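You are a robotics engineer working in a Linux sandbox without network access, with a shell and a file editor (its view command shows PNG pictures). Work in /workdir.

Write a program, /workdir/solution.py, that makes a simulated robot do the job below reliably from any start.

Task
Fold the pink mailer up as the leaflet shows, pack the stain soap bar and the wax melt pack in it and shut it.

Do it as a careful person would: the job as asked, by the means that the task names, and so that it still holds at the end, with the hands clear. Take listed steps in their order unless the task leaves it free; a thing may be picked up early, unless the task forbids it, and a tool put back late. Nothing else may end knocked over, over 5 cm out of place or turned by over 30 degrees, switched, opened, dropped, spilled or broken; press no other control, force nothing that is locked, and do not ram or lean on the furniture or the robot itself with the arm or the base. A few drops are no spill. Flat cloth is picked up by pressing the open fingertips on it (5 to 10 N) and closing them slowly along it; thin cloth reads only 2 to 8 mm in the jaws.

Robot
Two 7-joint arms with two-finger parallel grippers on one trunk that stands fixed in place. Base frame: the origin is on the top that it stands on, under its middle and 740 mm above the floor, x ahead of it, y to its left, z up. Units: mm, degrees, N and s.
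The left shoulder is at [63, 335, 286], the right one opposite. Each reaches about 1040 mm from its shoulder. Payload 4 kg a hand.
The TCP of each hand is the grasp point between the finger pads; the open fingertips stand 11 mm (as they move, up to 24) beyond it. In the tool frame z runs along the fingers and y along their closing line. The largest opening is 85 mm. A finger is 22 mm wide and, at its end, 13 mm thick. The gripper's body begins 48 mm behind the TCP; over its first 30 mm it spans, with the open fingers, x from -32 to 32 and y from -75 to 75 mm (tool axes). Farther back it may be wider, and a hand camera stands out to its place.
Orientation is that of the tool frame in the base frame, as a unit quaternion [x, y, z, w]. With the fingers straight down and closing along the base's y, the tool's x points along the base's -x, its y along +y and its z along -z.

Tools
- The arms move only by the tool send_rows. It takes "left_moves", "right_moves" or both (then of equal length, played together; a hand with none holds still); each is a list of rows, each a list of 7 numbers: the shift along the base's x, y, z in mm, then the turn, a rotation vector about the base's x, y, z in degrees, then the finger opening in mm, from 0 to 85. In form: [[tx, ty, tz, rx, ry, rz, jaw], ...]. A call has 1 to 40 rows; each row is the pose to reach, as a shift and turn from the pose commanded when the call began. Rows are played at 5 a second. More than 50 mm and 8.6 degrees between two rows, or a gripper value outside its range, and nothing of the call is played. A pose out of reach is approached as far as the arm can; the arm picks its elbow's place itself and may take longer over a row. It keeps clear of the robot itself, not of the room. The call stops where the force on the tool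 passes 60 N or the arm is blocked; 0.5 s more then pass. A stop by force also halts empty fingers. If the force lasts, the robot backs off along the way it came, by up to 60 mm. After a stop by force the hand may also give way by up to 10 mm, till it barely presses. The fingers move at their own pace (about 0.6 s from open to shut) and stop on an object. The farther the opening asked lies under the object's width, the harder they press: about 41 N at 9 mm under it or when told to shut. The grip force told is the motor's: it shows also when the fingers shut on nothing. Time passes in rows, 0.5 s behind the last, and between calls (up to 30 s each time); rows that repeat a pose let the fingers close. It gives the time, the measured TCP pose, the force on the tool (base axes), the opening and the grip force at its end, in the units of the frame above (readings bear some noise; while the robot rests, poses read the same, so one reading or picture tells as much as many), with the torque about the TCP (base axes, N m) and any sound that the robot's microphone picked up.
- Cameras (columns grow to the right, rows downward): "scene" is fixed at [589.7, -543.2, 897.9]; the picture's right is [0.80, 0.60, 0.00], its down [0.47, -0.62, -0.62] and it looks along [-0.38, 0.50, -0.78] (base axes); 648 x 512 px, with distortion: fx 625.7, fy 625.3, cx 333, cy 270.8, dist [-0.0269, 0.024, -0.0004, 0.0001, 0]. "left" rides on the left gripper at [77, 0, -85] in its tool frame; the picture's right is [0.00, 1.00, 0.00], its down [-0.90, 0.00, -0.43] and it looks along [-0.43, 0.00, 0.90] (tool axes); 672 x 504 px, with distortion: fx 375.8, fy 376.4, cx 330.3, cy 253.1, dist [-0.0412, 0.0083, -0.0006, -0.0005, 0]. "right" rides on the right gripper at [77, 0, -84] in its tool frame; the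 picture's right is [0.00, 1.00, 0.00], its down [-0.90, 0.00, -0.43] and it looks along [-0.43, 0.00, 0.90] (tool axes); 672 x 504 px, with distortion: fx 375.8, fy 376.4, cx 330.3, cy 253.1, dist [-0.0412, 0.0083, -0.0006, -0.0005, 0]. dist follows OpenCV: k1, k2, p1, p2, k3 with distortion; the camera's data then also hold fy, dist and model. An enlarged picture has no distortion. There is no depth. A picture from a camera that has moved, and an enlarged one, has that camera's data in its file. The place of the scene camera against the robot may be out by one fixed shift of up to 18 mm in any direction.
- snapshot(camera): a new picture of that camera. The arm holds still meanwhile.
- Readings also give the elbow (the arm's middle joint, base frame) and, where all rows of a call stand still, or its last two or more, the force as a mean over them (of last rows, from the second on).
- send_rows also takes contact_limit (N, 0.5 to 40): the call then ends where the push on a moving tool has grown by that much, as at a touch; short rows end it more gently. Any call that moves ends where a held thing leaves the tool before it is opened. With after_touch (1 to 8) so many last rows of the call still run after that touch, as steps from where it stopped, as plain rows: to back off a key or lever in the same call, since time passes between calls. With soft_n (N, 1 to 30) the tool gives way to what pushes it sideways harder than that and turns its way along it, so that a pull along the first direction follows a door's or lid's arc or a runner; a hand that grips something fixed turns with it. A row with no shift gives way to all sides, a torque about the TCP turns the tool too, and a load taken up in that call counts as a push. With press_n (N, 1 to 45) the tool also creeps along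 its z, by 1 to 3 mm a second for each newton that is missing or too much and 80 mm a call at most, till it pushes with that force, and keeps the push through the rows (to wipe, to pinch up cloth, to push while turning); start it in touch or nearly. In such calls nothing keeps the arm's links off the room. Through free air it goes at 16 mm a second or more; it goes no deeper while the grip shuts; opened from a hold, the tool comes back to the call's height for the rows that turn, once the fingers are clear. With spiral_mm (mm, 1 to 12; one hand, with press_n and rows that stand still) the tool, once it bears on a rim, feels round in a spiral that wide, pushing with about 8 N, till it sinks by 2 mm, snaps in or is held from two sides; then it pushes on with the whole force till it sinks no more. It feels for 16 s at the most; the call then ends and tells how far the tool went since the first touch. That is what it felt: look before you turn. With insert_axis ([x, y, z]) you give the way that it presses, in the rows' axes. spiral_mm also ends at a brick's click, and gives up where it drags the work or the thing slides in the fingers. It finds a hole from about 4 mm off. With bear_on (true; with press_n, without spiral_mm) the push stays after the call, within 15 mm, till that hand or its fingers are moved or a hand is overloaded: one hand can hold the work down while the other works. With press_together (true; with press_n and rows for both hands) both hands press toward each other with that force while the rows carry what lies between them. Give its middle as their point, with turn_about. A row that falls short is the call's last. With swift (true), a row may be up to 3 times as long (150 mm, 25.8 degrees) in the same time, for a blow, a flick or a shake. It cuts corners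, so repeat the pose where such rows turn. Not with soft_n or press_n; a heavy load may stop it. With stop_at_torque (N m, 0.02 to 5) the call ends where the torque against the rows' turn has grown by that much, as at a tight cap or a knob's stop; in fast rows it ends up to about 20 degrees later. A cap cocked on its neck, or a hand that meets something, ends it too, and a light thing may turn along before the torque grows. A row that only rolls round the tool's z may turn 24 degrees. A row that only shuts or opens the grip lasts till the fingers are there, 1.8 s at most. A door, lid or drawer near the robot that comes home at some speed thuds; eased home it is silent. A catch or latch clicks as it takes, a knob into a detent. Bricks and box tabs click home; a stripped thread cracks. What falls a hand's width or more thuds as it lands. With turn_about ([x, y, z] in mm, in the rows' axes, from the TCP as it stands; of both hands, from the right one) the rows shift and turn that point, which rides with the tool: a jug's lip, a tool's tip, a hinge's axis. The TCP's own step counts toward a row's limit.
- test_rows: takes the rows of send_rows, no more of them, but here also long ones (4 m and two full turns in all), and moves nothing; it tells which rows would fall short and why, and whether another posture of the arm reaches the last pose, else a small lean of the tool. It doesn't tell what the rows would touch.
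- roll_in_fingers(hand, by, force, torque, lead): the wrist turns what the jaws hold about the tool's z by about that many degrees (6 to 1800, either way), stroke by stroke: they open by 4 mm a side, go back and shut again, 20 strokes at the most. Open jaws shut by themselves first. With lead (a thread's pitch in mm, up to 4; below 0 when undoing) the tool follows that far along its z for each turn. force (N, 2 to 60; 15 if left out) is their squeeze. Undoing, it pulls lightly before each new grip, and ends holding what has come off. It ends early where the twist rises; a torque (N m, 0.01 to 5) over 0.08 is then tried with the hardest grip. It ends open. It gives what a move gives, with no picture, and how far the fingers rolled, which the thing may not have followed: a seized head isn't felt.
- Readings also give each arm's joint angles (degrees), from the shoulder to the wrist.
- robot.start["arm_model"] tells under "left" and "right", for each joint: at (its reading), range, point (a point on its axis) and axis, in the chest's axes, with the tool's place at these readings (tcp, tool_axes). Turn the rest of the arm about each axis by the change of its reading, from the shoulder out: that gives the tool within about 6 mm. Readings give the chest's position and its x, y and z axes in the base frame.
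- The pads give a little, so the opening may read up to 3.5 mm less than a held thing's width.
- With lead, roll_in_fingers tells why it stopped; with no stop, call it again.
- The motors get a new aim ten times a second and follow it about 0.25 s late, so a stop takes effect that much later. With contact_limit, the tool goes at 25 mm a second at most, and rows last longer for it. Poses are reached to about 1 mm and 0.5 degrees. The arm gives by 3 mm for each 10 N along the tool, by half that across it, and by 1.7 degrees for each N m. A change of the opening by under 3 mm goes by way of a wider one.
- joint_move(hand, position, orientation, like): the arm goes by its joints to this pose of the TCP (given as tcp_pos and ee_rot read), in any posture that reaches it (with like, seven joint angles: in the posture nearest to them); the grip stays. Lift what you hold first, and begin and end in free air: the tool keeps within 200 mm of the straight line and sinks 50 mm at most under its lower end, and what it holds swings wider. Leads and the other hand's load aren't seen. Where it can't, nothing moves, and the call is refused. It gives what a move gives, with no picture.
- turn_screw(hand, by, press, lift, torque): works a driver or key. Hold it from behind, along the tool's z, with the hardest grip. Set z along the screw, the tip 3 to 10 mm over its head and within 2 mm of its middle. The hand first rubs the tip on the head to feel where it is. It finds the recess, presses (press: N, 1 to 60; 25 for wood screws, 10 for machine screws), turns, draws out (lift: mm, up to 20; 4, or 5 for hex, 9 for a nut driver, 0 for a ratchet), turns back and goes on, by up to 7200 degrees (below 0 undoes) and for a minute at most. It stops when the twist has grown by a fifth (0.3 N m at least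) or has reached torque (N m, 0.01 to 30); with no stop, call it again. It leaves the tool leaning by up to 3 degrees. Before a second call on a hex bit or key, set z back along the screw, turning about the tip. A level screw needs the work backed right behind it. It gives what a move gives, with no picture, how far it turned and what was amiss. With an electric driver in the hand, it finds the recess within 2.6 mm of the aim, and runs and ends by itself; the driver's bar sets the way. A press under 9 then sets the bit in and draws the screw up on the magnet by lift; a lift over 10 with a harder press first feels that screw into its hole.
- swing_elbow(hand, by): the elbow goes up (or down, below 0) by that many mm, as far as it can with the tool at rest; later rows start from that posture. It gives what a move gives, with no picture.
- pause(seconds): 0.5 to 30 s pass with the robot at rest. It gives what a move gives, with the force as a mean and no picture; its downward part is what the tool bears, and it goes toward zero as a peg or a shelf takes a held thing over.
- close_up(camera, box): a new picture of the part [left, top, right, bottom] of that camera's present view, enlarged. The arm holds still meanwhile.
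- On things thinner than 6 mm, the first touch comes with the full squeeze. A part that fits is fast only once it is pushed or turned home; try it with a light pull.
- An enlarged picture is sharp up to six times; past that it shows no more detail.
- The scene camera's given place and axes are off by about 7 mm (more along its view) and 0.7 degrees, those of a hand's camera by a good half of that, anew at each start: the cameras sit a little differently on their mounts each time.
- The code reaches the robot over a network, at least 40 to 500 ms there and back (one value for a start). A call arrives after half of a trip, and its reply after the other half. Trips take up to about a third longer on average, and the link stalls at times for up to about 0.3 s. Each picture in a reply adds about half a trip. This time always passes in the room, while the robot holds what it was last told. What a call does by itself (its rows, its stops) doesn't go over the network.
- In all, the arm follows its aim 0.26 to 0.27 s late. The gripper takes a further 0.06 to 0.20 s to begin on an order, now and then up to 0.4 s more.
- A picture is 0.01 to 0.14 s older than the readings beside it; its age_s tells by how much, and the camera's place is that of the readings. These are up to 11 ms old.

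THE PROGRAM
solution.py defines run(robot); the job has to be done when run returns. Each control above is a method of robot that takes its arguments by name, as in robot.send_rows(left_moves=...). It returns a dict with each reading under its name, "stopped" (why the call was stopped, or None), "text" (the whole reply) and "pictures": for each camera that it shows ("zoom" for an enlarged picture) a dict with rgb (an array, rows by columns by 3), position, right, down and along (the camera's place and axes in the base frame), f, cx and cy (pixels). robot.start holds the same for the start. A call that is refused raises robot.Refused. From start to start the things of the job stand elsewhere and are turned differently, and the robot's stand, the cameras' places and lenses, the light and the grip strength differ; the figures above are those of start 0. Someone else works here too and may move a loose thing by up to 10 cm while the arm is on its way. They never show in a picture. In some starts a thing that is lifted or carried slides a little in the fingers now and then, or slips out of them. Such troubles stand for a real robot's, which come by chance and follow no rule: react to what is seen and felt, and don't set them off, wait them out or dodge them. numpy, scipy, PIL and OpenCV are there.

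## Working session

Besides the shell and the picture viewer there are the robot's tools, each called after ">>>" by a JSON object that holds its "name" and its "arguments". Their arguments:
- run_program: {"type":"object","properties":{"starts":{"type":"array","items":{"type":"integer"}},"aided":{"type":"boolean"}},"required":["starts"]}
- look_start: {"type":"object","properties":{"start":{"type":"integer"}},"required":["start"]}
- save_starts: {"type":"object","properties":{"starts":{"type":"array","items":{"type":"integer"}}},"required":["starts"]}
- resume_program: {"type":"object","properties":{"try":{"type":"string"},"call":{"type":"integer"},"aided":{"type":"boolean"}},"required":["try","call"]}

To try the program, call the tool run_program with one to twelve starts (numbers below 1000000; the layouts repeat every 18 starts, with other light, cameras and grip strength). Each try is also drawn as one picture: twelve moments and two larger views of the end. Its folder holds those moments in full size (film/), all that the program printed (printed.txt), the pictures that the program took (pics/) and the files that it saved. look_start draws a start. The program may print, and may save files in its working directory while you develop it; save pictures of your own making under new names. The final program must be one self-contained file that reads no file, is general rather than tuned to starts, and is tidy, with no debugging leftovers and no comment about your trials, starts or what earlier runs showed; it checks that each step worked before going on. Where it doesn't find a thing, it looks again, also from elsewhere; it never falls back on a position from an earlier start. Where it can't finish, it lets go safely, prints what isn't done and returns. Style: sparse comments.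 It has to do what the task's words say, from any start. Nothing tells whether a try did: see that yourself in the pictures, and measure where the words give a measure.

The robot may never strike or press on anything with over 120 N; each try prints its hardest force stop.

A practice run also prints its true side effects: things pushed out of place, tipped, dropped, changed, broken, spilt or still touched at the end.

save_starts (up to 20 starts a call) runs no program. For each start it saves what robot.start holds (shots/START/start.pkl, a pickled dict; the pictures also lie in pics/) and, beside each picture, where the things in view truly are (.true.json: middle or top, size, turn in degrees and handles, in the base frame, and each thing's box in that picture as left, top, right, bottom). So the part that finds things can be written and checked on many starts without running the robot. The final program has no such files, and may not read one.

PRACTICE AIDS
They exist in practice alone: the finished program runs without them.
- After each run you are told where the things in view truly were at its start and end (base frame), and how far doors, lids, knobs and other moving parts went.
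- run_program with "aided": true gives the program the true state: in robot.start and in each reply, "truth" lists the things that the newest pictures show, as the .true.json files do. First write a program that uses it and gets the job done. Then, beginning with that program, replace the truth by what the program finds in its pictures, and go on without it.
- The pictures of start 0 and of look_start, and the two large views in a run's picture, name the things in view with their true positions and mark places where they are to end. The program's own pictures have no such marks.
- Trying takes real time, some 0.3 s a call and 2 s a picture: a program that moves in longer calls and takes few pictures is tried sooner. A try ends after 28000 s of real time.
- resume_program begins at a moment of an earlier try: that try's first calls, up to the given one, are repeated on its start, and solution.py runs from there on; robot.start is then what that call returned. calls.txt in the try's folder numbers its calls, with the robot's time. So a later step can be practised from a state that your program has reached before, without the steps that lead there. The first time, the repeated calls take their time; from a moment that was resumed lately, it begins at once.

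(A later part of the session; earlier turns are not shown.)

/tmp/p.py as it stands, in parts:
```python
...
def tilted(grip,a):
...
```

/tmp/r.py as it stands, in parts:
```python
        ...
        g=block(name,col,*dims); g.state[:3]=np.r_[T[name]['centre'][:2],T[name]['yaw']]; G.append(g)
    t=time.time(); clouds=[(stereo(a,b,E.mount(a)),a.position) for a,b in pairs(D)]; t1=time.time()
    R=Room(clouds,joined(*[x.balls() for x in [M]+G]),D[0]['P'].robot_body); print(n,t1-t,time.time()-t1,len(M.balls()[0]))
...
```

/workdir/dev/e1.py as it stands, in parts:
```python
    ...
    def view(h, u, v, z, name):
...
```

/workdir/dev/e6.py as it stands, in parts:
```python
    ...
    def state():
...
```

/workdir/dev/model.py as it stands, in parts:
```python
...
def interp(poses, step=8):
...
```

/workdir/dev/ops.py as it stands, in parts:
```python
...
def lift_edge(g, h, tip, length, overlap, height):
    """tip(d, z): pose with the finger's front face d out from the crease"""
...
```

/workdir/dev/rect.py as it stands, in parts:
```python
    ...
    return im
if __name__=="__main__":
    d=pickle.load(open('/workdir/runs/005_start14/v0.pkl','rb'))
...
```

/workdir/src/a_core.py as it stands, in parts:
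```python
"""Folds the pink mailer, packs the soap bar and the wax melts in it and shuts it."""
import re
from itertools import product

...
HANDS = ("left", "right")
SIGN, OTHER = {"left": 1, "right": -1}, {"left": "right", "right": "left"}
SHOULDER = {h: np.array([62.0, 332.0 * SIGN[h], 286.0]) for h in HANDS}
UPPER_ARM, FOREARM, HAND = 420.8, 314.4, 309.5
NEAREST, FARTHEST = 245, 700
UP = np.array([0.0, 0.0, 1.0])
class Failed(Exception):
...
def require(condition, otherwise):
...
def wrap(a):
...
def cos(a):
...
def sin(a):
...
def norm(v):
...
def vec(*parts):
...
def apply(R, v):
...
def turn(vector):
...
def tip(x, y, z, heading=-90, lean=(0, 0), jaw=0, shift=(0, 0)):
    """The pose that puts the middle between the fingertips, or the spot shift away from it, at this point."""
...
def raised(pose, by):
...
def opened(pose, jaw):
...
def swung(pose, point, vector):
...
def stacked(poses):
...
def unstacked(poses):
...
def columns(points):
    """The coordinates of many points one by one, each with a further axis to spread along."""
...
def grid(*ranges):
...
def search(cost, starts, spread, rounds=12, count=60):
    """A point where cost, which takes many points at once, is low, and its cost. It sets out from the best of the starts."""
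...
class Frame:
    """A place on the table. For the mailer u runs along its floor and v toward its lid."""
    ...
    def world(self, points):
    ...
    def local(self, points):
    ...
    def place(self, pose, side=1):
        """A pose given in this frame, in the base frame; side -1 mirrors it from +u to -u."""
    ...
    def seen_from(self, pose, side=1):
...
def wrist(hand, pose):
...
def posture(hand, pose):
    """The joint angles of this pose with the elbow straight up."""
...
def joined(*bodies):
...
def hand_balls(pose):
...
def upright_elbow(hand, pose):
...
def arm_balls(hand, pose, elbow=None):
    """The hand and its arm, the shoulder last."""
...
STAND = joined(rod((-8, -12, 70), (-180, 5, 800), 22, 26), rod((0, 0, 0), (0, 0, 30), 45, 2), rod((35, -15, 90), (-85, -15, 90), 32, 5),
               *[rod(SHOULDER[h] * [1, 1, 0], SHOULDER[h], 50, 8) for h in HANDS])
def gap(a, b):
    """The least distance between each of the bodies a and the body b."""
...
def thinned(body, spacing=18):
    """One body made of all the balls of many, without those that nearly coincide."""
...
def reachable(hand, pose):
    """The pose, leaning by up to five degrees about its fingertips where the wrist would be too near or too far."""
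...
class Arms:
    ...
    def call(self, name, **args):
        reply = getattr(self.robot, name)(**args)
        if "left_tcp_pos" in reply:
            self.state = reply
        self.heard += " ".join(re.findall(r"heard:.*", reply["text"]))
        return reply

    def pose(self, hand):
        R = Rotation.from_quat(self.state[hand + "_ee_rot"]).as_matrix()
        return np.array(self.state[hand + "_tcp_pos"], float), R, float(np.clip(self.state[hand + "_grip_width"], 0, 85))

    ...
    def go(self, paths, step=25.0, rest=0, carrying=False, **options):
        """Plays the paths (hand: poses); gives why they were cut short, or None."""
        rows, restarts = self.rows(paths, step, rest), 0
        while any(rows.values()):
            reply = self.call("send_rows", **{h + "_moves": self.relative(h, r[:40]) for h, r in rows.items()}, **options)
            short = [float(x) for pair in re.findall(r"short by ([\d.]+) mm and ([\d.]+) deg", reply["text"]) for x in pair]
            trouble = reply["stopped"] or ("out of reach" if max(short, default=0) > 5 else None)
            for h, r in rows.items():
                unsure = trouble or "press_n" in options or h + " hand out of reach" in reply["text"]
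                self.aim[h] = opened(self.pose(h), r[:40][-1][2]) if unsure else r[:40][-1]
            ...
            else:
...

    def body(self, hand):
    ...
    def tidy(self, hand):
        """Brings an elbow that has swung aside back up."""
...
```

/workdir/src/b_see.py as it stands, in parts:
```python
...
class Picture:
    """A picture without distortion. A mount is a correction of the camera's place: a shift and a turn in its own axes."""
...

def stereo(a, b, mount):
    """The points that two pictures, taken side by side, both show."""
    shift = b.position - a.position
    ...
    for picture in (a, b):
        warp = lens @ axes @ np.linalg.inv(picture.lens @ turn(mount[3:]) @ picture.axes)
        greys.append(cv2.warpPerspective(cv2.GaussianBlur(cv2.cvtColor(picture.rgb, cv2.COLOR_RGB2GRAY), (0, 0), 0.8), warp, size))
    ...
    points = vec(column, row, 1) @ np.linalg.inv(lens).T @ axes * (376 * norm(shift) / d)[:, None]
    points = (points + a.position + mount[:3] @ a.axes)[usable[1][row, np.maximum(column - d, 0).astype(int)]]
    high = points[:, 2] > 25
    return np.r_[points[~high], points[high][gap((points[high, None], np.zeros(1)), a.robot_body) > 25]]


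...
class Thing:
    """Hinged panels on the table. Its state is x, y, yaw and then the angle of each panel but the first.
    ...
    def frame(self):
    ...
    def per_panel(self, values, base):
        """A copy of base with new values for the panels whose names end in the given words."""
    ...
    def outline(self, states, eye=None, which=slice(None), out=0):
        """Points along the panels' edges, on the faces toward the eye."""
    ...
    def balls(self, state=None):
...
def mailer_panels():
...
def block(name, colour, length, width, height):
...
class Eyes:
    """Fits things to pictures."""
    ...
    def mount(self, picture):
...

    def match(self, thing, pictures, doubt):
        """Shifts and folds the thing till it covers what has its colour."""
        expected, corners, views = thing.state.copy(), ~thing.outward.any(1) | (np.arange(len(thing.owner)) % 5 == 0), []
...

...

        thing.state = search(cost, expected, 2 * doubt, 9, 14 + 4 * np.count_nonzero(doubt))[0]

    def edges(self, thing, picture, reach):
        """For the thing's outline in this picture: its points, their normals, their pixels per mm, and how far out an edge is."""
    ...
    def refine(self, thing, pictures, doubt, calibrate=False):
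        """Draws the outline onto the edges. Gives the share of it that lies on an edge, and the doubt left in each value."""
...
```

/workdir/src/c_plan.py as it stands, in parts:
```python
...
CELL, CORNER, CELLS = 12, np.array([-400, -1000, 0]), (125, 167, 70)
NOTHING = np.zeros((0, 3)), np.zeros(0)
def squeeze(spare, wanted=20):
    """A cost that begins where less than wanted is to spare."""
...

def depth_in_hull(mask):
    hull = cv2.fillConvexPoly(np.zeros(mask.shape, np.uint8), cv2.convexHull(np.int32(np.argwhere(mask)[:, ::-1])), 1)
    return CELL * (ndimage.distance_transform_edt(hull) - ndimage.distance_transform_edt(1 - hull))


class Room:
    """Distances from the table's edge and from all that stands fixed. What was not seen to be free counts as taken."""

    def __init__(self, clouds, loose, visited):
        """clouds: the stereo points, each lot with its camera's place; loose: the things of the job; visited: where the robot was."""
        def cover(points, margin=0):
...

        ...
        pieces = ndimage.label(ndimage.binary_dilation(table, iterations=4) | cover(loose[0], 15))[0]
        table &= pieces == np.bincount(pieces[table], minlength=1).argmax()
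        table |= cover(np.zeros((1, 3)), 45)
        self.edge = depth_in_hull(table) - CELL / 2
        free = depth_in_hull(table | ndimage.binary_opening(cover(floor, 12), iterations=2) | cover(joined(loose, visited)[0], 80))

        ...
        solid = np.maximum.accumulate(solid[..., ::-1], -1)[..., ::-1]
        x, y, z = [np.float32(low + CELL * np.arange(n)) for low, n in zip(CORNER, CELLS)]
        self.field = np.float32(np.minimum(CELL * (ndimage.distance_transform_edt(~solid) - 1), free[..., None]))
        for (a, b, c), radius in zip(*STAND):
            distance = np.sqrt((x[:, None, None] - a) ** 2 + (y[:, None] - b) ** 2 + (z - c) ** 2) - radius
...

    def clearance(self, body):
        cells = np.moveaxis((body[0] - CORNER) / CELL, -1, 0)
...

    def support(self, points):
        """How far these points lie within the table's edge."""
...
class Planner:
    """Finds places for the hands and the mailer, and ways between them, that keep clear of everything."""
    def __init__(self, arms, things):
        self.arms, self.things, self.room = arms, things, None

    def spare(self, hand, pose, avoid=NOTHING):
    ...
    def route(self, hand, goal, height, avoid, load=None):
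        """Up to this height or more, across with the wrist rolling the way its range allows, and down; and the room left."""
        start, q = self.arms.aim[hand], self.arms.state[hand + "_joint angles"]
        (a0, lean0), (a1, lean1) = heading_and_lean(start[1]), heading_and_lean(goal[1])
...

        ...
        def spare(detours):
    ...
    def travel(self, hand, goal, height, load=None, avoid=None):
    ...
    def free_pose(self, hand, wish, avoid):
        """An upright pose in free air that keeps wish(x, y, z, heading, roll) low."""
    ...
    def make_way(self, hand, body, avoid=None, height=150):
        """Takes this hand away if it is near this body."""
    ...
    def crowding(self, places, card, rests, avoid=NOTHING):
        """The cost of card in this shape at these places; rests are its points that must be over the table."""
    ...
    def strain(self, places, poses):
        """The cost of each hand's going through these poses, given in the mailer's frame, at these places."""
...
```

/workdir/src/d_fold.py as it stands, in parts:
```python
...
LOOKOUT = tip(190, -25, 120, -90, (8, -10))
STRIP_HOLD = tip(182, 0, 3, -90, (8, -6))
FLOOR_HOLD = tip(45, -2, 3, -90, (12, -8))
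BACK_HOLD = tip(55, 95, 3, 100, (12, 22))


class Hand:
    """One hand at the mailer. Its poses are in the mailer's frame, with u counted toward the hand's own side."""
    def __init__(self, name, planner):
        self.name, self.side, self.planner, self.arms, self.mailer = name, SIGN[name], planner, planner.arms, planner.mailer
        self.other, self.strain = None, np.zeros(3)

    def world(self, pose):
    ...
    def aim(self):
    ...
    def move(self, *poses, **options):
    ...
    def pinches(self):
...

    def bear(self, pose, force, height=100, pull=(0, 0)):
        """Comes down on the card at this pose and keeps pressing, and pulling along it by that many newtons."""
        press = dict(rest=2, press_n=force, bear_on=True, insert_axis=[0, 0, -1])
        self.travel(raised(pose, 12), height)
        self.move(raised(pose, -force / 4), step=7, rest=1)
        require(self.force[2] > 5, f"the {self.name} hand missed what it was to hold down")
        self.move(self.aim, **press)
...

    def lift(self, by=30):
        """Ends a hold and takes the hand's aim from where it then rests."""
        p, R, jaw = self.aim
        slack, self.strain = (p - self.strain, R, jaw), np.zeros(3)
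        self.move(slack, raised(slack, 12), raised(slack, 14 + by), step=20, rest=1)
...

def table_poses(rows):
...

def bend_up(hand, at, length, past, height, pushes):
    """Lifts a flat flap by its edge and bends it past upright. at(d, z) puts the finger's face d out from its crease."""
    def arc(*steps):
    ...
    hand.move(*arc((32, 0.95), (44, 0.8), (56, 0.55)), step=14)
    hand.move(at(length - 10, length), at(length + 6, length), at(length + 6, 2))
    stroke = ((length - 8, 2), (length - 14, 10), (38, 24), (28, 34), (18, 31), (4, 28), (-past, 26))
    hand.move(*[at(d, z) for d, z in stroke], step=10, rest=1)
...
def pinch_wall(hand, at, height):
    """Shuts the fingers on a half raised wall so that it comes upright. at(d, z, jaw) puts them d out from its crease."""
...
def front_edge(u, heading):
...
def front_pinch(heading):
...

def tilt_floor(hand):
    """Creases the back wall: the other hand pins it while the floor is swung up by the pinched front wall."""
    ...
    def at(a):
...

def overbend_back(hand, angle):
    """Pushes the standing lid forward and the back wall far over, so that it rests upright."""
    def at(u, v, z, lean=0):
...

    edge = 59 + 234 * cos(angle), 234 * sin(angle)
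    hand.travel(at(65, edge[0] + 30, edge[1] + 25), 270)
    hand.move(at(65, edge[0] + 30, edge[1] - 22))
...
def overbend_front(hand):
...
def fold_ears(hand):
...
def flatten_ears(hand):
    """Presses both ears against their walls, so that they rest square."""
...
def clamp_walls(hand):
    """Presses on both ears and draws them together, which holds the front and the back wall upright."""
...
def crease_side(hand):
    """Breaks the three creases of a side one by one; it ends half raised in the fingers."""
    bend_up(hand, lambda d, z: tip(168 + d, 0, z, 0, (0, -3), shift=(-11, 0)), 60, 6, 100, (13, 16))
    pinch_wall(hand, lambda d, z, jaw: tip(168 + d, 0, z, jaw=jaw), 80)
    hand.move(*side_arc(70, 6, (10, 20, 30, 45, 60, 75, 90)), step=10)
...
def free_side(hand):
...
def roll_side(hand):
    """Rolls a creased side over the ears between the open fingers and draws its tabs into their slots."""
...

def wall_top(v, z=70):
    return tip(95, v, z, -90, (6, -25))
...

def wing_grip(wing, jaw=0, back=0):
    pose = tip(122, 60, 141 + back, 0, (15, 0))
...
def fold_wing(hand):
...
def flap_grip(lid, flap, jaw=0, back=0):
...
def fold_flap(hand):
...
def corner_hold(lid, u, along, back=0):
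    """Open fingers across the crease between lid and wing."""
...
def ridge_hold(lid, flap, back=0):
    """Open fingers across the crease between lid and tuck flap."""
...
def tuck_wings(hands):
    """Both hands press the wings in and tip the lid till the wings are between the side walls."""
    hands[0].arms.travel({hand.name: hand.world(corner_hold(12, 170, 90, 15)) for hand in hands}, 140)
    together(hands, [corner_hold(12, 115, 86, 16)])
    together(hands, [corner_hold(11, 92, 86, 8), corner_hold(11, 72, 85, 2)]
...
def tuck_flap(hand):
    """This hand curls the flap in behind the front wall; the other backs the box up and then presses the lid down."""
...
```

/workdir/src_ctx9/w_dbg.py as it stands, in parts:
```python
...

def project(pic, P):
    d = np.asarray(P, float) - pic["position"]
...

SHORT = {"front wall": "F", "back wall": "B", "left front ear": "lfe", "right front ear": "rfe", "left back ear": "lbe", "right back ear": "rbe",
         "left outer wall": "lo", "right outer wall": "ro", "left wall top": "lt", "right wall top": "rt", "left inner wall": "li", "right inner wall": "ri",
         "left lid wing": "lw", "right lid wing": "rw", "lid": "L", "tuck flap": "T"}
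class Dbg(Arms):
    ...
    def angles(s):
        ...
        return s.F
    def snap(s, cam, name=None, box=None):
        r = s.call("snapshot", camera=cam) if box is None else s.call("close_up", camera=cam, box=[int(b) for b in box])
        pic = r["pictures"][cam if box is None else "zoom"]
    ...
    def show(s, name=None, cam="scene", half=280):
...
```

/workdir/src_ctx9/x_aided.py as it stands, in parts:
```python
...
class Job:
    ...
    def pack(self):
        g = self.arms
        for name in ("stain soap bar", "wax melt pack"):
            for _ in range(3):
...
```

```bash
cd /workdir && python3 - <<'EOF'
s=open('src/a_core.py').read()
s=s.replace("NEAREST, FARTHEST = 245, 700","NEAREST, FARTHEST = 245, 710")
open('src/a_core.py','w').write(s)

s=open('src/b_see.py').read()
s=s.replace('''def stereo(a, b, mount):
    """The points that two pictures, taken side by side, both show."""''','''def stereo(a, b):
    """The points that two pictures, taken side by side, both show, with the table's top put at zero."""''')
s=s.replace("picture.lens @ turn(mount[3:]) @ picture.axes","picture.lens @ picture.axes")
s=s.replace("points = (points + a.position + mount[:3] @ a.axes)[usable[1][row, np.maximum(column - d, 0).astype(int)]]\n",
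"""points = (points + a.position)[usable[1][row, np.maximum(column - d, 0).astype(int)]]
    points[:, 2] -= np.median(np.r_[np.zeros(300), points[np.abs(points[:, 2]) < 25, 2]])
""")
s=s.replace('''    def match(self, thing, pictures, doubt):
        """Shifts and folds the thing till it covers what has its colour."""''','''    def match(self, thing, pictures, doubt, *other_states):
        """Shifts and folds the thing till it covers what has its colour."""''')
s=s.replace("search(cost, expected, 2 * doubt,","search(cost, [expected, *other_states], 2 * doubt,")
open('src/b_see.py','w').write(s)

s=open('src/c_plan.py').read()
s=s.replace('''        self.arms, self.things, self.room = arms, things, None
''','''        self.arms, self.things, self.mailer, self.room = arms, things, things[0], None
''')
s=s.replace("        table &= pieces == np.bincount(pieces[table], minlength=1).argmax()\n        table |= cover(np.zeros((1, 3)), 45)\n","        table = table & (pieces == np.bincount(pieces[table], minlength=1).argmax()) | cover(np.zeros((1, 3)), 45)\n")
open('src/c_plan.py','w').write(s)

s=open('src/d_fold.py').read()
s=s.replace('''        self.other, self.strain = None, np.zeros(3)
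''','''        self.other, self.hold, self.strain = None, None, np.zeros(3)
''')
s=s.replace('''        self.travel(raised(pose, 12), height)
        self.move(raised(pose, -force / 4), step=7, rest=1)
''','''        if self.hold is pose:
            return
        if self.hold:
            self.lift()
        self.travel(raised(pose, 12), height)
        self.hold = pose
        self.move(raised(pose, -force / 4), step=7, rest=1)
''')
s=s.replace("slack, self.strain = (p - self.strain, R, jaw), np.zeros(3)","slack, self.strain, self.hold = (p - self.strain, R, jaw), np.zeros(3), None")
s=s.replace('''BACK_HOLD = tip(55, 95, 3, 100, (12, 22))
''','''INNER_HOLD = tip(40, 5, 3, -90, (2, -22))
BACK_HOLD = tip(55, 95, 3, 100, (12, 22))
WALL_HOLD = tip(95, 0, 68, -90, (6, -25))
CORNER_HOLD = tip(95, -35, 68, -90, (8, -30))
''')
a=s.index('def tilt_floor'); b=s.index('def overbend_back')
s=s[:a]+'''def tilted(grip, a):
    """The grip on the front wall when the floor is swung up by this angle about the back crease."""
    r = np.interp(a, [80, 93], [118, 113])
    pose = swung(grip, np.array([0, -59, 1.5]), [-np.interp(a, [95, 150], [0, 32]), 0, 0])
    return pose[0] + [0, 118 - r * cos(a), r * sin(a)], *pose[1:]


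def tilt_floor(hand):
    """Creases the back wall: the other hand pins it while the floor is swung up by the pinched front wall."""
    def card(a):
        centres, radii = hand.mailer.balls(hand.mailer.per_panel({"front": 90, "back": a}, 0 * hand.mailer.state))
        return hand.mailer.frame.world(swung((centres, np.eye(3), 0), np.array([0, 59, 1.5]), [-a, 0, 0])[0]), radii

    grip = hand.aim
    hand.other.bear(BACK_HOLD, 22, 120)
    hand.move(*[tilted(grip, a) for a in (*range(8, 81, 8), 87, 93)])
    hand.other.lift(40)
    swept = joined(card(115), card(140), arm_balls(hand.name, hand.world(tilted(grip, 140))))
    hand.planner.make_way(hand.other.name, swept, card(93), 60)
    hand.move(*[tilted(grip, a) for a in (*range(100, 141, 5), 133, 126, 118, 110, 102, 94, 86, *range(78, 0, -8), 0)])


'''+s[b:]
s=s.replace('''def overbend_back(hand, angle):''','''def overbend_back(hand):''').replace('''    edge = 59 + 234 * cos(angle), 234 * sin(angle)
''','''    angle = min(hand.mailer["back"], 90)
    edge = 59 + 234 * cos(angle), 234 * sin(angle)
''')
s=s.replace('''    bend_up(hand, lambda d, z: tip(168 + d, 0, z, 0, (0, -3), shift=(-11, 0)), 60, 6, 100, (13, 16))
''','''    if hand.mailer[hand.name + " inner"] < 20:
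        bend_up(hand, lambda d, z: tip(168 + d, 0, z, 0, (0, -3), shift=(-11, 0)), 60, 6, 100, (13, 16))
''')
a=s.index('def wall_top'); b=s.index('def wing_grip')
s=s[:a]+s[b:]
s=s.replace("    hands[0].arms.travel({hand.name: hand.world(corner_hold(12, 170, 90, 15)) for hand in hands}, 140)\n","    for hand in hands:\n        hand.travel(corner_hold(12, 170, 90, 15), 140)\n")
s+='''

def in_slot(side, z, lean, jaw=0):
    """Fingers that hold a pack over one half of the floor, the knuckles leaning clear of the side wall."""
    return opened(tip(31 * side, 2, z, -90, (-7 * side, -lean), 50), jaw)


# The poses that stretch the arms most in each step: those of the leading hand and those of the other.
SIDE_POSES = [LOOKOUT, STRIP_HOLD, FLOOR_HOLD, WALL_HOLD, *table_poses([
    (168, 95, 16, 0, 35, -24), (200, -20, 90, 0, 30, -24), (130, 33, 15, -65, 27, -22), (75, -22, 13, -130, 5, 4),
    (142, -92, 14, -90, 12, -26), (248, 0, 0, 0, 0, -3), (173, 0, 26, 0, 0, -3), (158, 0, 6, -90, -28, 0), (161, 0, 6, -90, 0, 0),
    (212, 0, 60, -90, 35, -9), (94, 0, 7, -90, 0, 0), (105, 0, 55, 0, 10, 0), (52, 45, 32, -90, 8, -24)])]
WING_POSES = [LOOKOUT, CORNER_HOLD, in_slot(1, 14, 18), wing_grip(0, 50, 35), wing_grip(0), wing_grip(104), corner_hold(12, 170, 90, 15),
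              corner_hold(11, 72, 85), corner_hold(54, 71, 80), corner_hold(54, 160, 86, 60)]
STEP_POSES = {
    "back": ([tilted(front_pinch(180)(0, 6, 0), a) for a in (0, 48, 93, 140)], [BACK_HOLD, raised(BACK_HOLD, 55)]),
    "walls": (table_poses([(20, 16, 31, -90, 0, 20), (65, 184, 192, -90, 0, 0), (65, 184, 240, -90, 0, 0), (20, -15, 180, -90, 0, 18),
                           (-20, -130, 20, -90, 0, 0)]), [STRIP_HOLD]),
    "sides": (SIDE_POSES, SIDE_POSES),
    "wings": (WING_POSES, WING_POSES),
    "flap": ([flap_grip(4, 0, 70, 45), flap_grip(4, 0), flap_grip(-25, 95), flap_grip(27, 47), flap_grip(22, 44, 30, 45)], [CORNER_HOLD]),
    "tuck": ([ridge_hold(50, 56, 35), ridge_hold(50, 118), ridge_hold(66, 118), ridge_hold(66, 118, 70)],
             [tip(20, 73, 44, 90, (0, 8), 85), tip(40, 85, 110, 90, (0, 8), 85), tip(58, 5, 60, 90, (10, 5))])}

# The places that the mailer is brought to: the steps done there, its shapes there, and the points that must be over the table.
TRAY = {"front": 86, "back": 86, "ear": 90, "outer": 90, "top": 92, "inner": 88}
STATIONS = {"tilt": (["back"], [{"front": 90}, {"front": 90, "back": 55}], [(60, 75), (-60, 75)]),
            "fold": (["walls", "sides"], [{"front": 90, "back": 55}, {"front": 55, "back": 90}], [(230, -10), (-230, -10)]),
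            "shut": (["wings", "flap", "tuck"], [TRAY], [(95, -10), (-95, -10)])}
'''
open('src/d_fold.py','w').write(s)
EOF
cat > /tmp/f.py <<'EOF'
exec(open('/workdir/dev/vis.py').read()); exec(open('/workdir/src/d_fold.py').read())
np.set_printoptions(suppress=True,linewidth=170,precision=0)
LAY={0:(222,-108,119),1:(183,-58,-138),2:(246,224,102),3:(207,242,71),4:(209,98,72),5:(212,4,62),6:(258,-431,-47),7:(45,167,-93),8:(192,155,69),9:(229,4,75),10:(214,93,112),11:(505,193,56),12:(192,-179,73),13:(203,-50,117),14:(385,150,6),15:(216,-235,76),16:(221,38,129),17:(56,-164,-89)}
for n,st in LAY.items():
    R,M,G,poses=pickle.load(open(f'/tmp/room{ {1:1,17:1,7:7,6:6,11:14,14:14}.get(n,3)}.pkl','rb')); P=Planner(None,[M]+G); P.room=R; M.state[:3]=st
    card=thinned((np.concatenate([M.outline(M.per_panel({'front':a},np.zeros(19))) for a in (0,60,110)]),np.array(5.)),24)
    for free in (0,1):
        out=[]; t=time.time()
        for hand in HANDS:
            def parts(x):
                heading,u,hu,hh,lu,lv=x[:,3:].T; F=Frame(*x[:,:3].T); at=front_edge(u,heading)
                hold=F.place(tip(hu,25,3,hh,(lu,lv)),-SIGN[hand]); ends=[F.place(at(*p),SIGN[hand]) for p in ((70,0),(-16,26))]
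                a,b=arm_balls(hand,ends[1]),arm_balls(OTHER[hand],hold)
                apart=(norm(a[0][:,:,None]-b[0][:,None])-a[1][:,None]-b[1]).min((1,2))
                return np.array([squeeze(P.spare(hand,ends[0])),squeeze(P.spare(hand,ends[1])),squeeze(P.spare(OTHER[hand],hold)),3*squeeze(apart,12),P.crowding(x[:,:3],card,[(0,25)]),
                  10*squeeze(np.abs(u),30)+10*squeeze(-np.abs(u),-70),(u+hu)**2/60,(lu**2+lv**2)/8,squeeze(R.support(ends[0][0]),10)/10,norm((x[:,:3]-st)*[1,1,4])*3])
            sh=(-70,0,70) if free else (0,)
            starts=grid([st[0]+d for d in sh],[st[1]+d for d in sh],[st[2]+d/3 for d in sh],(-90,90),(-40,40),(-20,20),(0,90,180,-90),(-12,12),(8,))
            x,c=search(lambda x:parts(x).sum(0),starts,np.r_[np.array([25,25,8])*free,0,15,20,35,6,5],14); out.append((c,hand,x,parts(x[None])[:,0]))
        c,hand,x,p=min(out,key=lambda o:o[0]); print(n,hand,round(c),x[:3]-st,x[3:],p,round(time.time()-t,1))
        if c<400: break
EOF
sed -i 's/stereo(a,b,E.mount(a))/stereo(a,b)/; s/D\[0\]\[.P.\].robot_body/joined(*[arm_balls(h,D[0]["poses"][h]) for h in HANDS])/' /tmp/r.py; python3 /tmp/r.py > /dev/null; python3 /tmp/f.py
```

```text
0 right 839 [0. 0. 0.] [-90.  34.   4. 103.  11.  11.] [  0.   0.   0.   0. 787.   0.  24.  28.   0.   0.] 1.0
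0 left 147 [12.  2.  1.] [-90. -33. -15. 179. -12.  12.] [ 0.  0.  0.  1. 36.  0. 39. 35.  0. 36.] 1.6
1 left 92 [0. 0. 0.] [-90. -56.  23. 176.  -7.  16.] [ 0.  0.  0.  0. 36.  0. 18. 38.  0.  0.] 0.9
2 left 104 [0. 0. 0.] [-90.  30.   8. 105.  11.  11.] [ 0. 15.  0.  1. 36.  0. 23. 29.  0.  0.] 1.0
3 right 211 [0. 0. 0.] [-90. -30. -28. 153. -30.   6.] [  0.   0.   2.   0.  36.   0.  57. 116.   0.   0.] 1.0
4 left 88 [0. 0. 0.] [-90.  34.   4. 103.  11.  11.] [ 0.  0.  0.  0. 36.  0. 24. 28.  0.  0.] 1.0
5 right 89 [0. 0. 0.] [-90. -30. -12.  74.  -9.  10.] [ 0.  0.  0.  0. 36.  0. 30. 22.  0.  0.] 1.0
6 right 203 [0. 0. 0.] [-90. -41.   5.  76. -11.  11.] [  0.   0.   0.   0. 150.   0.  22.  30.   0.   0.] 0.9
7 right 2749 [0. 0. 0.] [90. 44. 13. 74. 10. 14.] [ 647.    0.    0.    2. 1537.    0.   55.   39.  469.    0.] 1.0
7 right 1306 [ 61. -19.   6.] [-90.  30.  20.   1.  11.  12.] [   1.    0.    0.    1. 1024.    0.   42.   33.    0.  206.] 1.6
8 left 88 [0. 0. 0.] [-90.  34.   4. 103.  11.  11.] [ 0.  0.  0.  0. 36.  0. 24. 28.  0.  0.] 1.0
9 right 89 [0. 0. 0.] [-90. -30. -12.  74.  -9.  10.] [ 0.  0.  0.  0. 36.  0. 30. 22.  0.  0.] 0.9
10 left 88 [0. 0. 0.] [-90. -31.  -9.  75. -10.  10.] [ 0.  0.  0.  0. 36.  0. 27. 25.  0.  0.] 0.9
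11 left 52 [0. 0. 0.] [-90.  34.   4. 103.  11.  11.] [ 0.  0.  0.  0.  0.  0. 24. 28.  0.  0.] 1.0
12 right 3253 [0. 0. 0.] [-90. -50.  18. 176.  -7.  16.] [   0.    0.    0.    1. 3197.    0.   17.   38.    0.    0.] 0.7
12 right 226 [45.  6.  0.] [-90.  30.  13. 106.  10.   9.] [  0.   1.   0.   0.  36.   0.  30.  22.   0. 136.] 1.0
13 left 635 [0. 0. 0.] [-90. -30. -12.  74.  -9.  10.] [  0.   0.   0.   0. 582.   0.  30.  22.   0.   0.] 0.7
13 right 127 [10.  4.  1.] [-90.  51. -26.   4.   9.  17.] [ 0.  0.  0.  0. 36.  0. 11. 46.  0. 34.] 1.4
14 left 52 [0. 0. 0.] [-90.  34.   4. 103.  11.  11.] [ 0.  0.  0.  0.  0.  0. 24. 28.  0.  0.] 0.9
15 left 2754 [0. 0. 0.] [-90.  40. -47.  -5. -14.  19.] [   0.    0.    0.    1. 2681.    0.    1.   71.    0.    0.] 0.9
15 right 203 [36.  6.  1.] [-90.  30.   9. 104.  10.  11.] [  0.   5.   0.   0.  36.   0.  25.  27.   0. 110.] 1.6
16 left 88 [0. 0. 0.] [-90.  34.   4. 103.  11.  11.] [ 0.  0.  0.  0. 36.  0. 24. 28.  0.  0.] 1.0
17 left 6523 [0. 0. 0.] [90. 47. 11. 80.  9. 17.] [4114.    1.    0.    1. 1799.    0.   57.   44.  506.    0.] 0.9
17 left 402 [ 53.  13. -18.] [90. 30. 26. 74. 12. 14.] [  0.   0.   0.   0.  37.   0.  52.  40.   3. 270.] 1.4
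```

```bash
cd /workdir && python3 - <<'EOF'
s=open('src/c_plan.py').read()
s=s.replace('''def depth_in_hull(mask):
    hull = cv2.fillConvexPoly(np.zeros(mask.shape, np.uint8), cv2.convexHull(np.int32(np.argwhere(mask)[:, ::-1])), 1)
    return CELL * (ndimage.distance_transform_edt(hull) - ndimage.distance_transform_edt(1 - hull))
''','''def depth_in(mask):
    return np.float32(CELL * np.where(mask, ndimage.distance_transform_edt(mask) - 0.5, 0.5 - ndimage.distance_transform_edt(~mask)))


def hull(mask):
    return cv2.fillConvexPoly(np.zeros(mask.shape, np.uint8), cv2.convexHull(np.int32(np.argwhere(mask)[:, ::-1])), 1) > 0
''')
s=s.replace("self.edge = depth_in_hull(table) - CELL / 2","self.edge = depth_in(hull(table))")
s=s.replace("free = depth_in_hull(table | ndimage.binary_opening(cover(floor, 12), iterations=2) | cover(joined(loose, visited)[0], 80))","free = hull(table | ndimage.binary_opening(cover(floor, 12), iterations=2) | cover(loose[0], 40) | cover(visited[0], 90))")
s=s.replace("        self.field = np.float32(np.minimum(CELL * (ndimage.distance_transform_edt(~solid) - 1), free[..., None]))\n","        self.field = depth_in(free[..., None] & ~solid) - 5\n")
open('src/c_plan.py','w').write(s)
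s=open('/tmp/f.py').read()
s=s.replace("for a in (0,60,110)]),np.array(5.)),24)","for a in (60,110)]),np.array(5.)),24); card=card[0][card[0][:,2]>10],card[1][card[0][:,2]>10]; flat=thinned((M.outline(np.zeros(19)),np.array(5.)),24); c0=P.crowding(np.array([st]),flat,[(0,25)])")
s=s.replace("P.crowding(x[:,:3],card,[(0,25)]),","P.crowding(x[:,:3],card,[(0,25)]),3*np.maximum(P.crowding(x[:,:3],flat,[(0,25)])-c0,0),")
s=s.replace("for n,st in LAY.items():","for n,st in [(n,LAY[n]) for n in (0,12,7,17)]:").replace("sh=(-70,0,70)","sh=(-140,-70,0,70,140)").replace("st[2]+d/3","st[2]+d/2").replace("(-20,20),(0,90,180,-90),(-12,12),(8,))","(0,),(80,-100),(-12,12),(12,))").replace("if c<400","print(c0)\n        if c<400")
open('/tmp/f.py','w').write(s)
EOF
python3 /tmp/r.py > /dev/null; python3 /tmp/f.py
```

```text
0 right 52 [0. 0. 0.] [-90.  35.   3. 104.  11.  10.] [ 0.  0.  0.  0.  0.  0.  0. 24. 28.  0.  0.] 0.9
[842.]
12 right 53 [0. 0. 0.] [-90. -39.   1.  77. -10.  11.] [ 0.  0.  0.  0.  0.  0.  0. 25. 28.  0.  0.] 1.0
[3833.]
7 right 7190 [0. 0. 0.] [90. 47. 11. 81. 10. 15.] [5226.   10.    2.    1. 1537.    0.    0.   57.   40.  318.    0.] 0.9
[36.]
7 right 719 [ 67. -55. -51.] [-90. -47.   3.  76.  -8.   9.] [  1.   0.   0.   0.   0.   0.   0.  34.  20.   0. 664.] 1.4
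[36.]
17 left 6241 [0. 0. 0.] [90. 46.  9. 79. 10. 17.] [3990.    0.    0.    3. 1799.    0.    0.   50.   48.  350.    0.] 0.9
[36.]
17 left 535 [ 82. -10. -33.] [-90.  34.  -5. 103.  14.  12.] [ 13.   0.   0.   0.   5.   0.   0.  14.  42.   0. 462.] 1.3
[36.]
```

```bash
cd /workdir && python3 - <<'EOF'
s=open('src/c_plan.py').read()
a=s.index("        x, y, z = [np.float32(low"); b=s.index("    def clearance")
s=s[:a]+'''        self.field = np.minimum(depth_in(free[..., None] & ~solid) - 5, stand_field())

'''+s[b:]
s=s.replace('''class Room:''','''@cache
def stand_field():
    x, y, z = [np.float32(low + CELL * np.arange(n)) for low, n in zip(CORNER, CELLS)]
    field = np.full(CELLS, np.float32(1e3))
    for a, b, c, radius in np.float32(np.c_[STAND]):
        field = np.minimum(field, np.sqrt((x[:, None, None] - a) ** 2 + (y[:, None] - b) ** 2 + (z - c) ** 2) - radius)
    # Flat card slides under the robot's feet.
    return np.where(z < 20, np.maximum(field, 14), field)


class Room:''')
s=s.replace('''    def __init__(self, clouds, loose, visited):
        """clouds: the stereo points, each lot with its camera's place; loose: the things of the job; visited: where the robot was."""''','''    def __init__(self, clouds, visited, loose=NOTHING):
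        """clouds: the stereo points, each lot with its camera's place; visited: where the arms were; loose: the things of the job."""''')
open('src/c_plan.py','w').write(s)
s=open('src/a_core.py').read()
s=s.replace("from itertools import product","from functools import cache\nfrom itertools import product")
open('src/a_core.py','w').write(s)

s=open('src/d_fold.py').read()
s=s.replace('''def bend_up(hand, at, length, past, height, pushes):
    """Lifts a flat flap by its edge and bends it past upright. at(d, z) puts the finger's face d out from its crease."""''','''def lift_edge(hand, at, length, height, pushes):
    """Lifts a flat flap by pushing on its edge. at(d, z) puts the finger's face d out from its crease."""''')
s=s.replace('''    hand.move(at(length - 10, length), at(length + 6, length), at(length + 6, 2))
    stroke''','''    hand.move(at(length - 10, length), at(length + 6, length))


def push_over(hand, at, length, past):
    """Gets under a lifted flap and bends it past upright."""
    hand.travel(at(length + 6, 2), length)
    stroke''')
s=s.replace('''    if hand.mailer[hand.name + " inner"] < 20:
        bend_up(hand, lambda d, z: tip(168 + d, 0, z, 0, (0, -3), shift=(-11, 0)), 60, 6, 100, (13, 16))
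''','''    def at(d, z):
        return tip(168 + d, 0, z, 0, (0, -3), shift=(-11, 0))

    if hand.mailer[hand.name + " inner"] < 12:
        lift_edge(hand, at, 60, 100, (13, 16))
    push_over(hand, at, 60, 6)
''')
open('src/d_fold.py','w').write(s)
EOF
cat > src/e_job.py <<'EOF'
# ---------------------------------------------------------------- the job

IN_FRONT = np.array([300, 0, 90])
AROUND = [(560, 330), (80, 520), (120, 150), (380, 680)]
GOOD_DOUBT = np.r_[10, 10, 12, 0, 0, 0, 0]


def apart(a, b):
    """How far two places differ, a degree counting as three mm."""
    difference = (np.asarray(a) - b)[..., :3]
    return norm(difference[..., :2]) + 3 * np.abs(wrap(difference[..., 2]))


class Job:
    def __init__(self, robot):
        self.arms, self.eyes = Arms(robot), Eyes()
        self.mailer = Thing("pink mailer", "pink", mailer_panels(), 3)
        self.goods = [block("stain soap bar", "green", 85, 50, 19), block("wax melt pack", "purple", 90, 50, 20)]
        self.planner = Planner(self.arms, [self.mailer, *self.goods])
        self.hands = left, right = [Hand(name, self.planner) for name in HANDS]
        left.other, right.other = right, left
        self.stations, self.swept, self.carrier, self.creased, self.packed = {}, NOTHING, None, set(), []

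    # ------------------------------------------------------------ looking

    def picture(self, camera):
        shot = self.arms.call("snapshot", camera=camera)["pictures"][camera]
        return Picture(camera, shot, joined(STAND, *map(self.arms.body, HANDS)))

    def watch(self, hand, spot, height=300, roll=None):
        """Takes a hand to where its camera looks down on this spot."""
        def wish(x, y, z, heading, turned):
            miss = vec(x, y) - (0.35 * z - 45)[:, None] * vec(cos(heading), sin(heading)) - spot[:2]
            return norm(miss) ** 2 / 40 + (z - height) ** 2 / 8 + (0 if roll is None else (turned - roll) ** 2 / 5)

        goal = self.planner.free_pose(hand, wish, joined(self.planner.standing(), self.arms.body(OTHER[hand])))
        self.planner.travel(hand, goal, goal[0][2])
        self.arms.tidy(hand)

    def survey(self):
        """Maps the room, finds the three things, and finds from the flat mailer how the cameras sit."""
        def scan(hand):
            pictures.append(self.picture(hand))
            p, R, jaw = self.arms.aim[hand]
            steps = [(p + shift * R[:, 1], R, jaw) for shift in (50, -50)]
            self.arms.go({hand: [max(steps, key=lambda pose: self.planner.spare(hand, pose, self.arms.body(OTHER[hand])))]}, rest=1)
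            clouds.append((stereo(pictures[-1], self.picture(hand)), pictures[-1].position))

        clouds, visited = [(NOTHING[0], UP)], joined(*map(self.arms.body, HANDS))
        self.planner.room = Room(clouds, visited)
        for spots in ([None, *AROUND[:2]], AROUND[::-1]):
            pictures = []
            for spot in spots:
                for hand in HANDS:
                    if spot:
                        self.watch(hand, np.array(spot) * [1, SIGN[hand]], 320)
                    scan(hand)
                pictures.append(self.picture("scene"))
                self.planner.room = Room(clouds, visited)
            self.eyes.spot(self.mailer, pictures)
            middle = self.mailer.frame.world(vec(0, 50, 0))
            for hand in sorted(HANDS, key=lambda h: SIGN[h] * middle[1]):
                waiting = self.arms.aim[hand]
                for roll in (100, 0, -100):
                    self.watch(hand, middle, 290, roll * SIGN[hand])
                    scan(hand)
                self.planner.travel(hand, waiting, 290)
            self.eyes.spot(self.mailer, pictures)
            if self.eyes.refine(self.mailer, pictures, np.r_[20, 20, 5, 0 * self.mailer.state[3:]], True)[0] > 0.8:
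                break
        else:
            raise Failed("the pink mailer was not found")
        for good in self.goods:
            if not self.find(good, pictures):
                self.seek(good)
        self.planner.room = Room(clouds, visited, joined(*[thing.balls() for thing in self.planner.things]))

    def find(self, good, pictures, nearby=False):
        if nearby:
            self.eyes.match(good, pictures, GOOD_DOUBT)
        else:
            self.eyes.spot(good, pictures)
        share, doubt = self.eyes.refine(good, pictures, GOOD_DOUBT)
        return share > 0.6 and doubt[:2].max() < 4

    def seek(self, good):
        """Looks for a good from above where it was last, and then all around."""
        for spot in [good.state[:2].copy(), *[np.array([x, s * y]) for x, y in AROUND for s in (1, -1)]]:
            hand = "left" if spot[1] > 0 else "right"
            self.watch(hand, spot, 240)
            if self.find(good, [self.picture(camera) for camera in CAMERAS]):
                return
        raise Failed(f"the {good.name} was not found")

    def look(self, folds=()):
        """Finds the mailer again. folds are the angles that the last step should have left."""
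        mailer, folds = self.mailer, dict(folds)
        before, expected = mailer.state, mailer.per_panel(folds, mailer.state)
        springy = {panel: 3 for panel in ("front", "back", "lid", "flap", "left wing", "right wing") if mailer[panel]}
        doubt = mailer.per_panel({**springy, **dict.fromkeys(folds, 12)}, np.r_[8, 8, 3, 0 * before[3:]])
        for attempt in range(4):
            pictures, mailer.state = [self.picture(camera) for camera in CAMERAS], expected
            if attempt:
                self.eyes.match(mailer, pictures, np.r_[40, 40, 10, doubt[3:]], before)
            self.eyes.match(mailer, pictures, doubt, before)
            share, left = self.eyes.refine(mailer, pictures, doubt)
            if share > 0.72 - 0.05 * attempt and left[:2].max() < 2:
                return pictures
            free = [hand for hand in self.hands if not hand.hold and self.arms.state[hand.name + "_grasp_force"] < 5 and hand.pose[0][2] > 80]
            if attempt and free:
                self.watch(free[attempt % len(free)].name, mailer.frame.origin, 280)
        raise Failed("the pink mailer was not recognised")

    # ------------------------------------------------------------ placing the mailer

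    def card(self, *shapes):
        flat = 0 * self.mailer.state
        return thinned((np.array([self.mailer.outline(self.mailer.per_panel(shape, flat)) for shape in shapes]), np.array(5.0)), 28)

    def loose_goods(self):
        return joined(NOTHING, *[good.balls() for good in self.goods if good not in self.packed])

    def roles(self, places, step):
        """The cost of a step at these places with either hand leading."""
        leading, other = STEP_POSES[step]
        costs = self.planner.strain(places, stacked(leading))
        return costs + (costs if other is leading else self.planner.strain(places, stacked(other)))[::-1]

    def leader(self, step, place=None):
        return self.hands[self.roles([self.mailer.state[:3] if place is None else place], step).argmin()]

    def station_cost(self, name):
        steps, shapes, rests = STATIONS[name]
        card = self.card(*shapes)
        return lambda places: self.planner.crowding(places, card, rests) + sum(self.roles(places, step).min(0) for step in steps)

    def plan_front(self):
        """Where and with which hand the front wall is lifted, the finger's poses at its edge, and the other hand's hold."""
        def cost(hand, points):
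            places, (heading, u, hold_u, hold_heading, *lean) = points[:, :3], points[:, 3:].T
            frames, at = Frame(*places.T), front_edge(u, heading)
            first, last = (frames.place(at(*spot), hand.side) for spot in ((70, 0), (-16, 26)))
            hold = frames.place(tip(hold_u, 25, 3, hold_heading, lean), -hand.side)
            a, b = arm_balls(hand.name, last), arm_balls(hand.other.name, hold)
            between = (norm(a[0][:, :, None] - b[0][:, None]) - a[1][:, None] - b[1]).min((1, 2))
            spares = [planner.spare(hand.name, first), planner.spare(hand.name, last), planner.spare(hand.other.name, hold)]
            return (squeeze(np.array(spares)).sum(0) + 3 * squeeze(between, 12) + planner.crowding(places, wall, rests)
                    + 3 * np.maximum(planner.crowding(places, blank, rests) - planner.crowding([here], blank, rests), 0)
                    + 10 * squeeze(20 - np.abs(np.abs(u) - 50), 0) + (u + hold_u) ** 2 / 60 + norm(vec(*lean)) ** 2 / 8
                    + squeeze(planner.room.support(first[0]), 10) / 10 + 1.5 * apart(places, here))

        planner, here, rests = self.planner, self.mailer.state[:3], [(0, 25)]
        blank, wall = self.card({}), self.card({"front": 60}, {"front": 110})
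        wall = tuple(part[wall[0][:, 2] > 10] for part in wall)
        for shifts in ([0], range(-140, 141, 70)):
            starts = grid(shifts, shifts, shifts, (-90, 90), (-40, 40), [0], (80, -100), (-12, 12), [12]) * [1, 1, 0.5, *[1] * 6]
            spread = np.r_[np.array([25, 25, 8]) * (len(shifts) > 1), 0, 15, 20, 35, 6, 5]
            plans = [(*search(lambda points: cost(hand, points), starts + np.r_[here, [0] * 6], spread, 14), hand) for hand in self.hands]
            (*place, heading, u, hold_u, hold_heading, lean_u, lean_v), least, hand = min(plans, key=lambda plan: plan[1])
            if least < 500:
                break
        return np.array(place), hand, front_edge(u, heading), tip(hold_u, 25, 3, hold_heading, (lean_u, lean_v))

    def plan_carry(self, start, station, shape, avoid):
        """The hand, the heading of its pinch on the front wall, and the mailer's way to this station."""
        goal, plans = self.stations[station], []
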